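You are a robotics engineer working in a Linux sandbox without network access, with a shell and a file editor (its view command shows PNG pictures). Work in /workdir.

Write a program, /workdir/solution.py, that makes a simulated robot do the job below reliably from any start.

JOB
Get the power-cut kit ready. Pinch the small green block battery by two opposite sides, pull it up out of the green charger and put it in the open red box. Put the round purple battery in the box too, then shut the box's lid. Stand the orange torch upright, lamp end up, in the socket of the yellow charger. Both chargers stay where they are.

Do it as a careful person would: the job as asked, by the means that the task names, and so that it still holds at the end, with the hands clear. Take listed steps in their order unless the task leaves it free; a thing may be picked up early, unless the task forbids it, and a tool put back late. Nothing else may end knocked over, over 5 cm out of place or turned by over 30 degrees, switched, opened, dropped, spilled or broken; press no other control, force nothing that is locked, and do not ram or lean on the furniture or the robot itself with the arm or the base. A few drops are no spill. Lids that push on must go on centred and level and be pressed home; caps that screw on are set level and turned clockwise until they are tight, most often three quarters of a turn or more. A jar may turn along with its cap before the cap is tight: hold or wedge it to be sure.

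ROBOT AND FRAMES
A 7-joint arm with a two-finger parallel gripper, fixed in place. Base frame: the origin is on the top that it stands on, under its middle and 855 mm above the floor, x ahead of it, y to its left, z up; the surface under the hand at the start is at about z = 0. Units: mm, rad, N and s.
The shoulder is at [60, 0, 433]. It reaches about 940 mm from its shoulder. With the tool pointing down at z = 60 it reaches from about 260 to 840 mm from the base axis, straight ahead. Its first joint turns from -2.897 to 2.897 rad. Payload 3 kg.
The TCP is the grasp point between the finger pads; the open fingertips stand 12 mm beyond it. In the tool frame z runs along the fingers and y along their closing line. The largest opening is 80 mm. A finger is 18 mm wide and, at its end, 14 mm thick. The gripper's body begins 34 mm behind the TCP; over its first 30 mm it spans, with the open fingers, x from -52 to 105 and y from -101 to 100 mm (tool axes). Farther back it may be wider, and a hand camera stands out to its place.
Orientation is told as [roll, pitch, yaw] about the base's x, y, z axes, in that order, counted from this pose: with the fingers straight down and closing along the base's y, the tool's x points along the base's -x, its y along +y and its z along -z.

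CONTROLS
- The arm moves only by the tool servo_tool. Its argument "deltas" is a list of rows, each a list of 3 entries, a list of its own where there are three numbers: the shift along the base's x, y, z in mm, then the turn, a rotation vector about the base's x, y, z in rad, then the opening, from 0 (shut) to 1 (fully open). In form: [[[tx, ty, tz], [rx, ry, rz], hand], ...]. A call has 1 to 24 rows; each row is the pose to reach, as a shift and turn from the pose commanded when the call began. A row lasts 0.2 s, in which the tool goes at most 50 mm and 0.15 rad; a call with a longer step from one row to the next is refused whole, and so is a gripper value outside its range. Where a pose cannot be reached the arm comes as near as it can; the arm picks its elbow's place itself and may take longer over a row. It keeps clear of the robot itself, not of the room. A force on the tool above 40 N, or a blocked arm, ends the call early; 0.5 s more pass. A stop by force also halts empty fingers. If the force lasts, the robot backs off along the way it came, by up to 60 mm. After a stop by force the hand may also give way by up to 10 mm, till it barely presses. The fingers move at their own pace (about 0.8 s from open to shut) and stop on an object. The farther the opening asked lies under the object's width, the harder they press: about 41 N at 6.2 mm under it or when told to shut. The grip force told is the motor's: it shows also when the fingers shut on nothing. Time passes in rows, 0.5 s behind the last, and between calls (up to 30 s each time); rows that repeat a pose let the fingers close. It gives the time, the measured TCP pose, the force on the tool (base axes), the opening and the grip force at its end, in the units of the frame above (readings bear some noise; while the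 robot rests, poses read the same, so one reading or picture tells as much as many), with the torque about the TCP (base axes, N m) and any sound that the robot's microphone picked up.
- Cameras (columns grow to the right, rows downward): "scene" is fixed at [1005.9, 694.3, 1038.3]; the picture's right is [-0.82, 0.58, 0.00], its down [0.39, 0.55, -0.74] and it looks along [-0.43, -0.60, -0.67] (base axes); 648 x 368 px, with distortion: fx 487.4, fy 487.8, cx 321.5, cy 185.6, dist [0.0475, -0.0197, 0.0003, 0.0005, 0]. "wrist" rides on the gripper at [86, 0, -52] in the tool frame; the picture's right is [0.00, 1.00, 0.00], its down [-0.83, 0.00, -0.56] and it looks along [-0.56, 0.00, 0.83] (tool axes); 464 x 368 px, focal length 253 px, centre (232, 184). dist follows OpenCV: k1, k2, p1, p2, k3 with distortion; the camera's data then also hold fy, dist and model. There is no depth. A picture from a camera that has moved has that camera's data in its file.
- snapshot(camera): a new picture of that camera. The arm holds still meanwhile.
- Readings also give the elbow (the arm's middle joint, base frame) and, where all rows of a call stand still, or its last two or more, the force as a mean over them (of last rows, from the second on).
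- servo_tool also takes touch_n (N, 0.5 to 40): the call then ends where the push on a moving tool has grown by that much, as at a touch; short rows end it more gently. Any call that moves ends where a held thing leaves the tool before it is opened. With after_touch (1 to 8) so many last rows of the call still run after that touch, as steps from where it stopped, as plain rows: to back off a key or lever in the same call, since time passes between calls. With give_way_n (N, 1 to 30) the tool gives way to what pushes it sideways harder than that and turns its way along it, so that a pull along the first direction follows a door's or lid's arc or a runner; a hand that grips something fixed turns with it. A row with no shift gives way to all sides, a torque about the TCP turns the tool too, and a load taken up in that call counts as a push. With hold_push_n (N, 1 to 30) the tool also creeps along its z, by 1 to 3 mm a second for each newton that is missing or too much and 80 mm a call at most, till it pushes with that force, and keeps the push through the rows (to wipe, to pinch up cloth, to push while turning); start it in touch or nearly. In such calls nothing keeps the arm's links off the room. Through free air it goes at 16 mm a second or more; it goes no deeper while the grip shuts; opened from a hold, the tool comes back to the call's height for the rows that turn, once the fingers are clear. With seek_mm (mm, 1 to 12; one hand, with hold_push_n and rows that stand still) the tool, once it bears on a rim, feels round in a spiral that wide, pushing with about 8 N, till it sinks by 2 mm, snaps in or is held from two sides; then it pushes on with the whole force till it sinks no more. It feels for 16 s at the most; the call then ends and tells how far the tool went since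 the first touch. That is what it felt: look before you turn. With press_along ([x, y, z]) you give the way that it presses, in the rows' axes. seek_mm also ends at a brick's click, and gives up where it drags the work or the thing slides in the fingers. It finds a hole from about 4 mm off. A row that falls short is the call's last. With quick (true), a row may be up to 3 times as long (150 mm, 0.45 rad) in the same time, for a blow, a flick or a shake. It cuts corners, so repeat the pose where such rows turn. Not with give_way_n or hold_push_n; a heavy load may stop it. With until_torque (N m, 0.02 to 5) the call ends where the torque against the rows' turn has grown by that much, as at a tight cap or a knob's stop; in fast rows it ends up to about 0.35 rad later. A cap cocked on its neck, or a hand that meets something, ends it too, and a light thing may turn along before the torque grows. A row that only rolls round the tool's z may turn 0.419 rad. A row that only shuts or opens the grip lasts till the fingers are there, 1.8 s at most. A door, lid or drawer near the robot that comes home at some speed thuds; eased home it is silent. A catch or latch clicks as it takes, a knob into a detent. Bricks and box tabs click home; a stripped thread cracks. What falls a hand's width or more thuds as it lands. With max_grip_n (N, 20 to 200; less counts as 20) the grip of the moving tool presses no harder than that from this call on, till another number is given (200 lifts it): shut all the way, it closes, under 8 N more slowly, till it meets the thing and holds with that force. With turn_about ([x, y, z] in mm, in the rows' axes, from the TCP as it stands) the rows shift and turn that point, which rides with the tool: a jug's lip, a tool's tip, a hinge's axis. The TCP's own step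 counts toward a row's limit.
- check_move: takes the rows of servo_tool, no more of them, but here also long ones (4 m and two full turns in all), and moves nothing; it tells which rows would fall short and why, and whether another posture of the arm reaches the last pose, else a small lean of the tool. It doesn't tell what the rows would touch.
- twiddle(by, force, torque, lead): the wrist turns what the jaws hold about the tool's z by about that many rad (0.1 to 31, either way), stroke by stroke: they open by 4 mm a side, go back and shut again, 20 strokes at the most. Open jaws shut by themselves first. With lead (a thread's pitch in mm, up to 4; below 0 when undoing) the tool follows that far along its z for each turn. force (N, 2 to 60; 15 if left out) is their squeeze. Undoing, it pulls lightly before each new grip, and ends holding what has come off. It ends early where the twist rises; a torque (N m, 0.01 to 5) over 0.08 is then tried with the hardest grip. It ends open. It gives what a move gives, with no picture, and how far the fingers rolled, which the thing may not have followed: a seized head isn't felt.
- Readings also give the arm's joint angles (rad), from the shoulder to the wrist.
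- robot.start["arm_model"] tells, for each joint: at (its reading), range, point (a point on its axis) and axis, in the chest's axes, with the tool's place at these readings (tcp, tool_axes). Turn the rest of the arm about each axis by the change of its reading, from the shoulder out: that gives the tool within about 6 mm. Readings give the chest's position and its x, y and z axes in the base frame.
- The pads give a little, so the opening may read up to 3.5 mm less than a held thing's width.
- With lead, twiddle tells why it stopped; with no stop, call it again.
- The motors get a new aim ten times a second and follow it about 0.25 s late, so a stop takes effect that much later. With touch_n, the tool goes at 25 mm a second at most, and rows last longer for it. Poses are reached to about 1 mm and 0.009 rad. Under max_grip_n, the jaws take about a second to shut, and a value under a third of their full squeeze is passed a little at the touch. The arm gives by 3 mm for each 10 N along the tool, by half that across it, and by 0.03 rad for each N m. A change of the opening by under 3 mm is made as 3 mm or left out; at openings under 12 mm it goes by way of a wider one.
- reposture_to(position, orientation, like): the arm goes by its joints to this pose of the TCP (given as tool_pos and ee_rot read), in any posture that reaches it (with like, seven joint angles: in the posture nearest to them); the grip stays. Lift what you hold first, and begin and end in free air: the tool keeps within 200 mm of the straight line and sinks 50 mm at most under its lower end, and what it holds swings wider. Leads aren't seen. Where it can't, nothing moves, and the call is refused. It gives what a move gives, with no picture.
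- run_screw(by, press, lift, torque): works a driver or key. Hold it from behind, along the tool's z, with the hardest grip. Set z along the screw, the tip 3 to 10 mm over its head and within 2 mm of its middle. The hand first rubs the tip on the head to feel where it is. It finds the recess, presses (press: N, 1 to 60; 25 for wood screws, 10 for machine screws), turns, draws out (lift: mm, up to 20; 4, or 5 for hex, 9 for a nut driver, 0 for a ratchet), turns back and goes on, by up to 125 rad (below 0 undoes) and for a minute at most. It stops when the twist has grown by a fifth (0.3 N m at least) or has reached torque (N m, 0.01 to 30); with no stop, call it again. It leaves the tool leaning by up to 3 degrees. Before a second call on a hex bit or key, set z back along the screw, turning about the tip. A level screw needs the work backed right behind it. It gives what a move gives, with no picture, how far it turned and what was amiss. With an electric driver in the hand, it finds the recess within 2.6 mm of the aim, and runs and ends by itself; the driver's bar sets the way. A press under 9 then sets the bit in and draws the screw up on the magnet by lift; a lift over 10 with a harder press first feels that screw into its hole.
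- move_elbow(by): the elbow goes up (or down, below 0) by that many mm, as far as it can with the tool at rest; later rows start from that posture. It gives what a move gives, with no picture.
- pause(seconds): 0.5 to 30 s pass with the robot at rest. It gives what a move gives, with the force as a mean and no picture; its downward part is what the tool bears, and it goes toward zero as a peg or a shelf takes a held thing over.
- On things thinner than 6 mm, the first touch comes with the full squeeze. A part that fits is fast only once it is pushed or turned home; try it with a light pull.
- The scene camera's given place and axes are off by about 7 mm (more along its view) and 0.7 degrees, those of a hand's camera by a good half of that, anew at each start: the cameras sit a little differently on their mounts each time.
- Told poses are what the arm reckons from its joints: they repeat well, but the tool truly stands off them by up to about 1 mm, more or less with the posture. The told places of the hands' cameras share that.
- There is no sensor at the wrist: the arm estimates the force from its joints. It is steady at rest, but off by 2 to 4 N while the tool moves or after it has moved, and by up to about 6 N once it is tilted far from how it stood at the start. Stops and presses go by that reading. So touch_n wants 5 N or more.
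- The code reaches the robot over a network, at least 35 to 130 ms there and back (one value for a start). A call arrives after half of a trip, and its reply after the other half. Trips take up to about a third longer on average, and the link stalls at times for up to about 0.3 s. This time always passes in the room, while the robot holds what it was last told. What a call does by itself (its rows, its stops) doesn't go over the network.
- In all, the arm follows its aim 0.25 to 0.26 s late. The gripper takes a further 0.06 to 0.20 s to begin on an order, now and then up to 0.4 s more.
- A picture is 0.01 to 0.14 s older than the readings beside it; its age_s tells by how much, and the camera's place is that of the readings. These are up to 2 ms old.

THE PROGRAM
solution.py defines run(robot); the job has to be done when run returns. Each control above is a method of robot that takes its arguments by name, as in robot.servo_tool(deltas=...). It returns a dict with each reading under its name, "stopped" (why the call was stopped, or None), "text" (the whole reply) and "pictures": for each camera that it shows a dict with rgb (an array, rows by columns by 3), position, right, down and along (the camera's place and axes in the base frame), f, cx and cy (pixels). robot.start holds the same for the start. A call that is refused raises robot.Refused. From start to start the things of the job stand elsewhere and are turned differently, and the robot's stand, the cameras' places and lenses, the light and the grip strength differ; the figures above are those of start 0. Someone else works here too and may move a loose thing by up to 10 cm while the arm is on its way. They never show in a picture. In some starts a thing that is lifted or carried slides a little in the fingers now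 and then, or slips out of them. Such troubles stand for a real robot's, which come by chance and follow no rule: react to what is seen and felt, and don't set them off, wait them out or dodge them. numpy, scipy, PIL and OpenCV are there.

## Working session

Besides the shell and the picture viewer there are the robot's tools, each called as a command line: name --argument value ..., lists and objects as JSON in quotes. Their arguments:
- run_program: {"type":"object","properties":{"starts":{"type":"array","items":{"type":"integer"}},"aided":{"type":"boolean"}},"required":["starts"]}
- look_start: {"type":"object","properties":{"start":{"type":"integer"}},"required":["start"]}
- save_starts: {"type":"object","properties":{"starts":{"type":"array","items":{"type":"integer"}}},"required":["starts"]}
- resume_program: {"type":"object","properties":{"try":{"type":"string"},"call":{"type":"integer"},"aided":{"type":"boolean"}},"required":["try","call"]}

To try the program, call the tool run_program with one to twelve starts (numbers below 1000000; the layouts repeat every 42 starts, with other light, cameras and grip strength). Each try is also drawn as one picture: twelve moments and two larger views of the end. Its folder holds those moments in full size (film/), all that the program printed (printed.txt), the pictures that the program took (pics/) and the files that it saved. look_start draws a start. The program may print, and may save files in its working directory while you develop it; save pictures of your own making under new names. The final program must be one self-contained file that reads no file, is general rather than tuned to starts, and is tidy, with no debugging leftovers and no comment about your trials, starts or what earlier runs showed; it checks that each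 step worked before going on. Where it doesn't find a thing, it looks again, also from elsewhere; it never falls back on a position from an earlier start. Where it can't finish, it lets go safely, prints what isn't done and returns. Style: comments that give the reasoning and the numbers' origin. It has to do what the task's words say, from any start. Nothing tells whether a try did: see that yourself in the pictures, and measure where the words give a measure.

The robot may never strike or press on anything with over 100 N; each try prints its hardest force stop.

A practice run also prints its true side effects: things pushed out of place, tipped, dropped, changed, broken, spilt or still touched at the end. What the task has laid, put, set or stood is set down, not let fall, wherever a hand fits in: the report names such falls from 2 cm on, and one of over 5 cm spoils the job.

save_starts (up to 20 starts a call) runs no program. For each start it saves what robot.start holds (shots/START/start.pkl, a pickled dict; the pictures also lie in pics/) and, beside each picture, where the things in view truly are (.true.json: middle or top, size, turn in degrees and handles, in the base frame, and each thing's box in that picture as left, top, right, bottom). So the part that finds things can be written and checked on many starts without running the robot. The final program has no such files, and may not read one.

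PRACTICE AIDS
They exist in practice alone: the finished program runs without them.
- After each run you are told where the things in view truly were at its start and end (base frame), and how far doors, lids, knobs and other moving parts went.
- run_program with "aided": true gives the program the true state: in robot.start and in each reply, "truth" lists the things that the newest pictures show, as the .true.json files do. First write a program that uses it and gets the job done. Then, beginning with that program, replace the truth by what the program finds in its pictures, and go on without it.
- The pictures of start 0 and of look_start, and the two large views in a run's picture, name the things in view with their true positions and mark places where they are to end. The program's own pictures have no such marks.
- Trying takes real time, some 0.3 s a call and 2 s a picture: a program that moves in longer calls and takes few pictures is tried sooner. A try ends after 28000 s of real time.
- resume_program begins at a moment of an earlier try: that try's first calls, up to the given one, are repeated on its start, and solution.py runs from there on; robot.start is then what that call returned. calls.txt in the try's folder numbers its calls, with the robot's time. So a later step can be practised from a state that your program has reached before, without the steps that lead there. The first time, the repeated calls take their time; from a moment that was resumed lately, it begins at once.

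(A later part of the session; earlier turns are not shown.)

View /tmp/lasts.png

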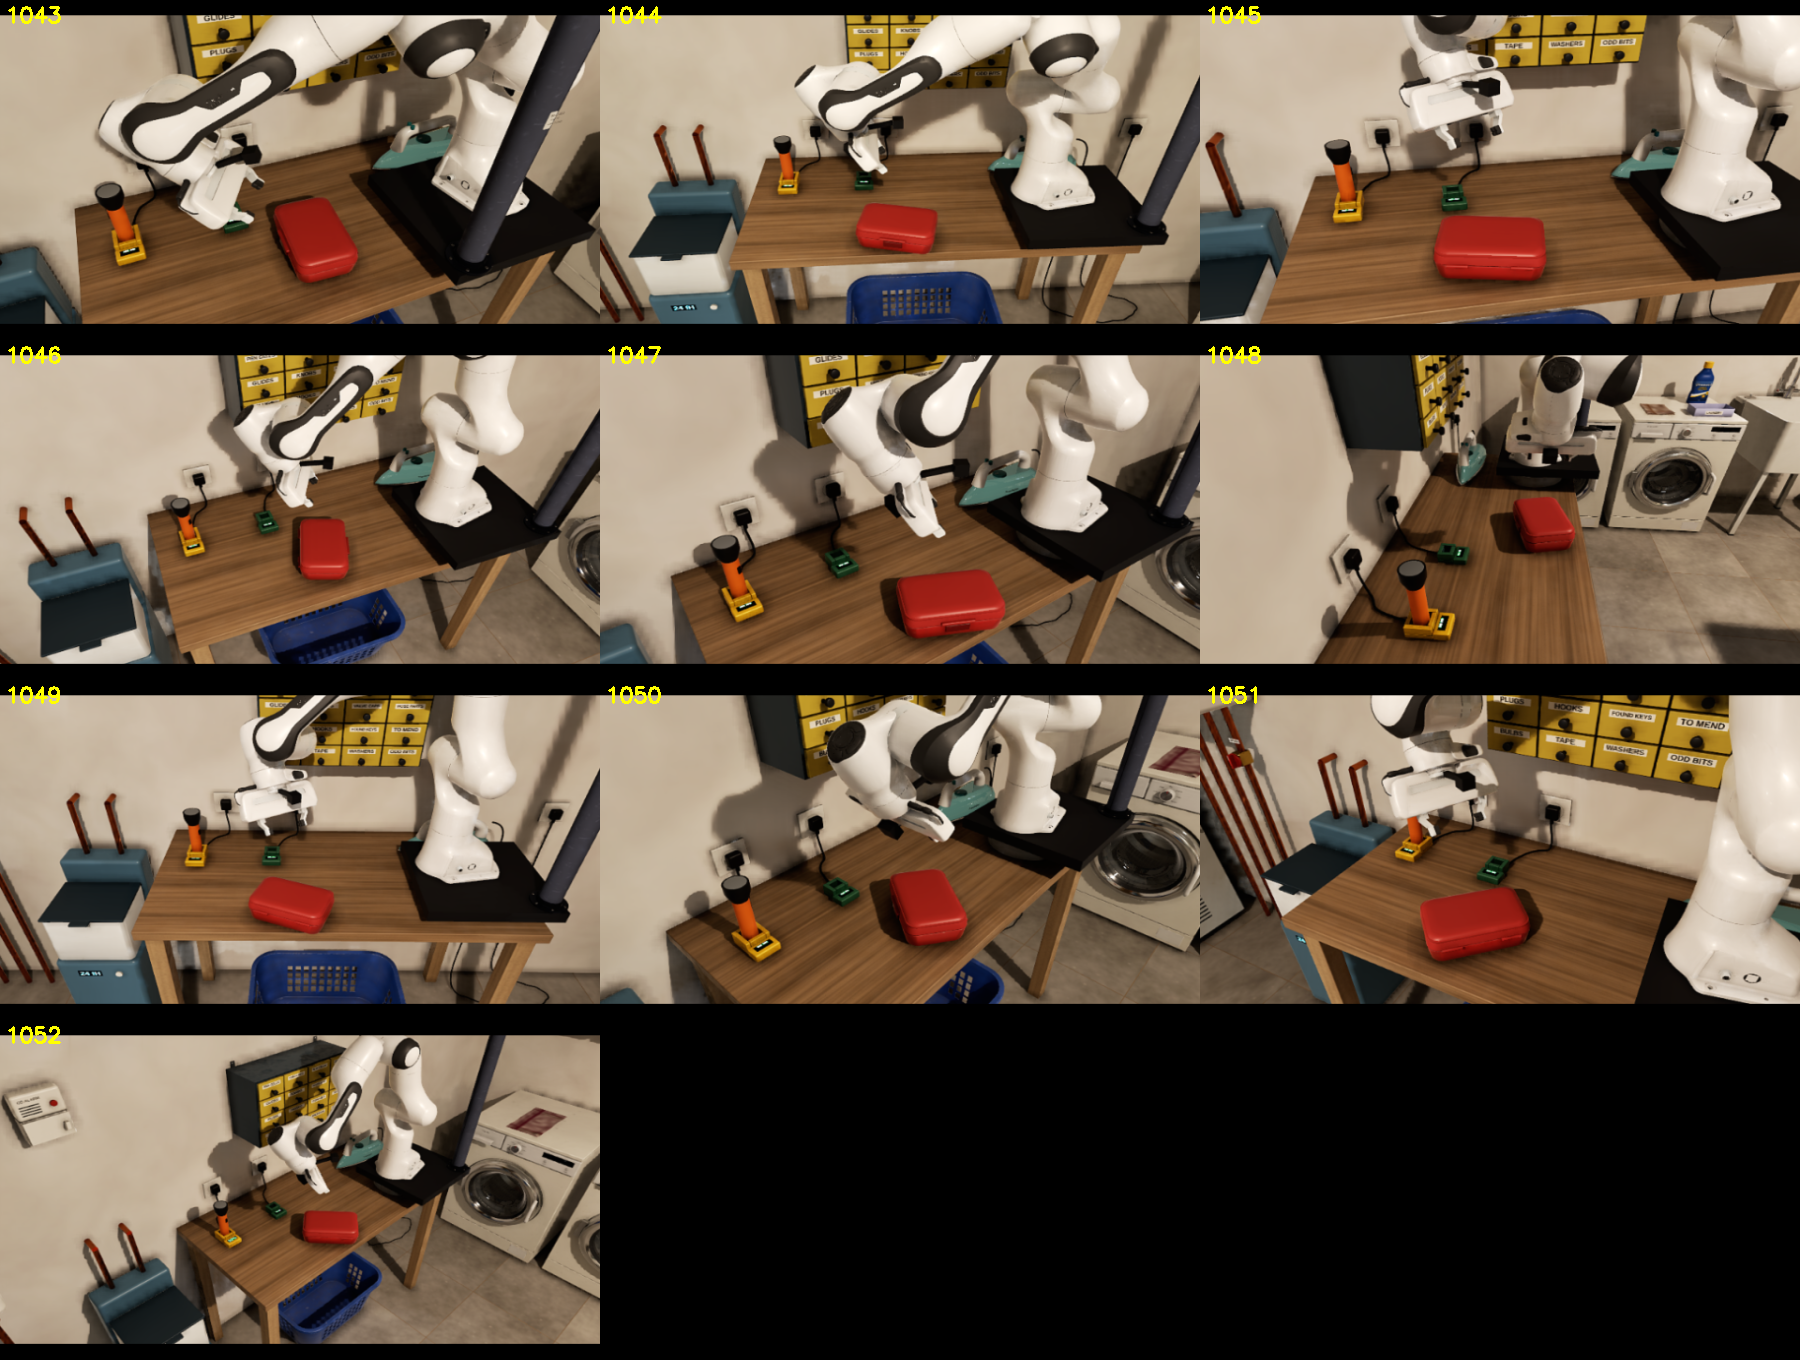

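```bash
cd /workdir && ls runs/039_start1051/pics | grep png | tail -6; python - <<'E'
import glob,cv2,numpy as np
fs=sorted(glob.glob('runs/039_start1051/pics/*.png'))[-4:]
ims=[]
for f in fs:
    e=cv2.imread(f); e=cv2.resize(e,(int(e.shape[1]*368/e.shape[0]),368))
    c=np.zeros((368,660,3),np.uint8); c[:,:min(660,e.shape[1])]=e[:,:660]
    cv2.putText(c,f.split('/')[-1],(5,22),0,0.7,(0,255,255),2); ims.append(c)
cv2.imwrite('/tmp/l1051.png',np.vstack([np.hstack(ims[:2]),np.hstack(ims[2:])]))
E
```

```text
138_scene.png
139_wrist.png
146_scene.png
147_wrist.png
149_scene.png
150_wrist.png
```

View /tmp/l1051.png

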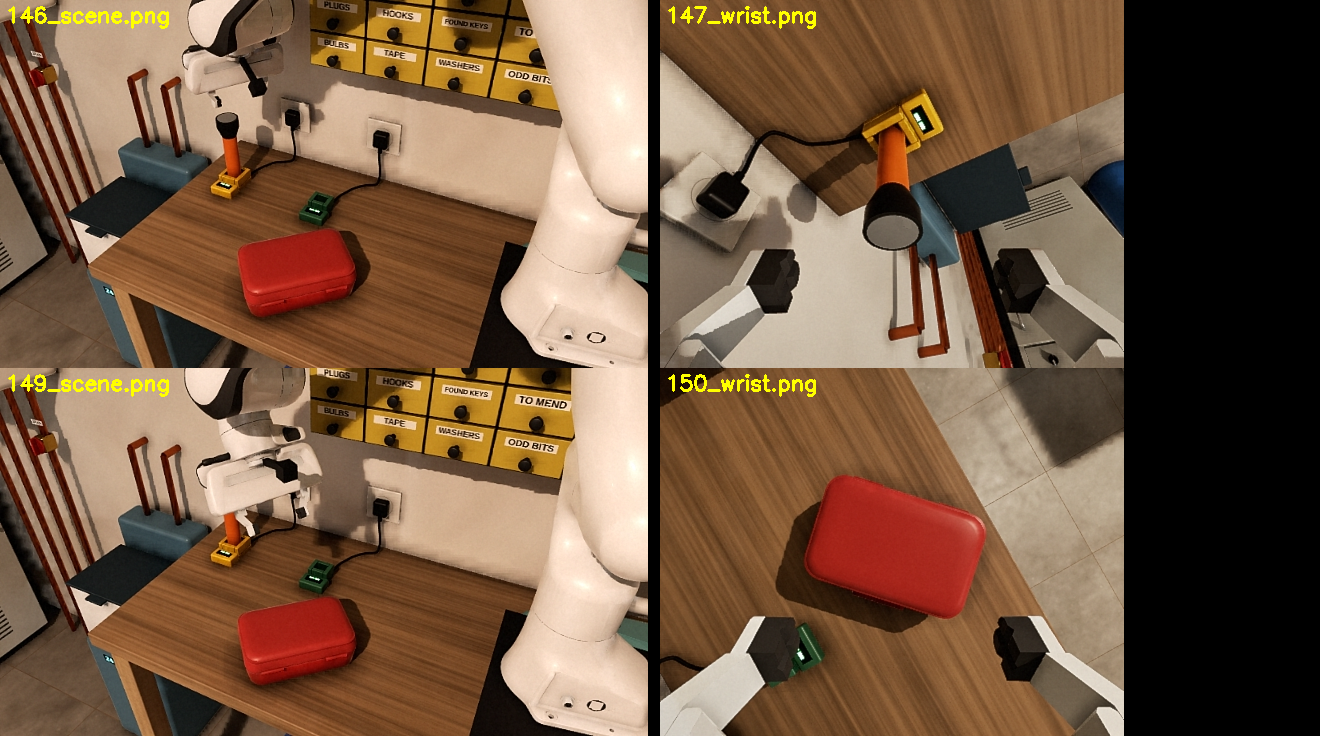

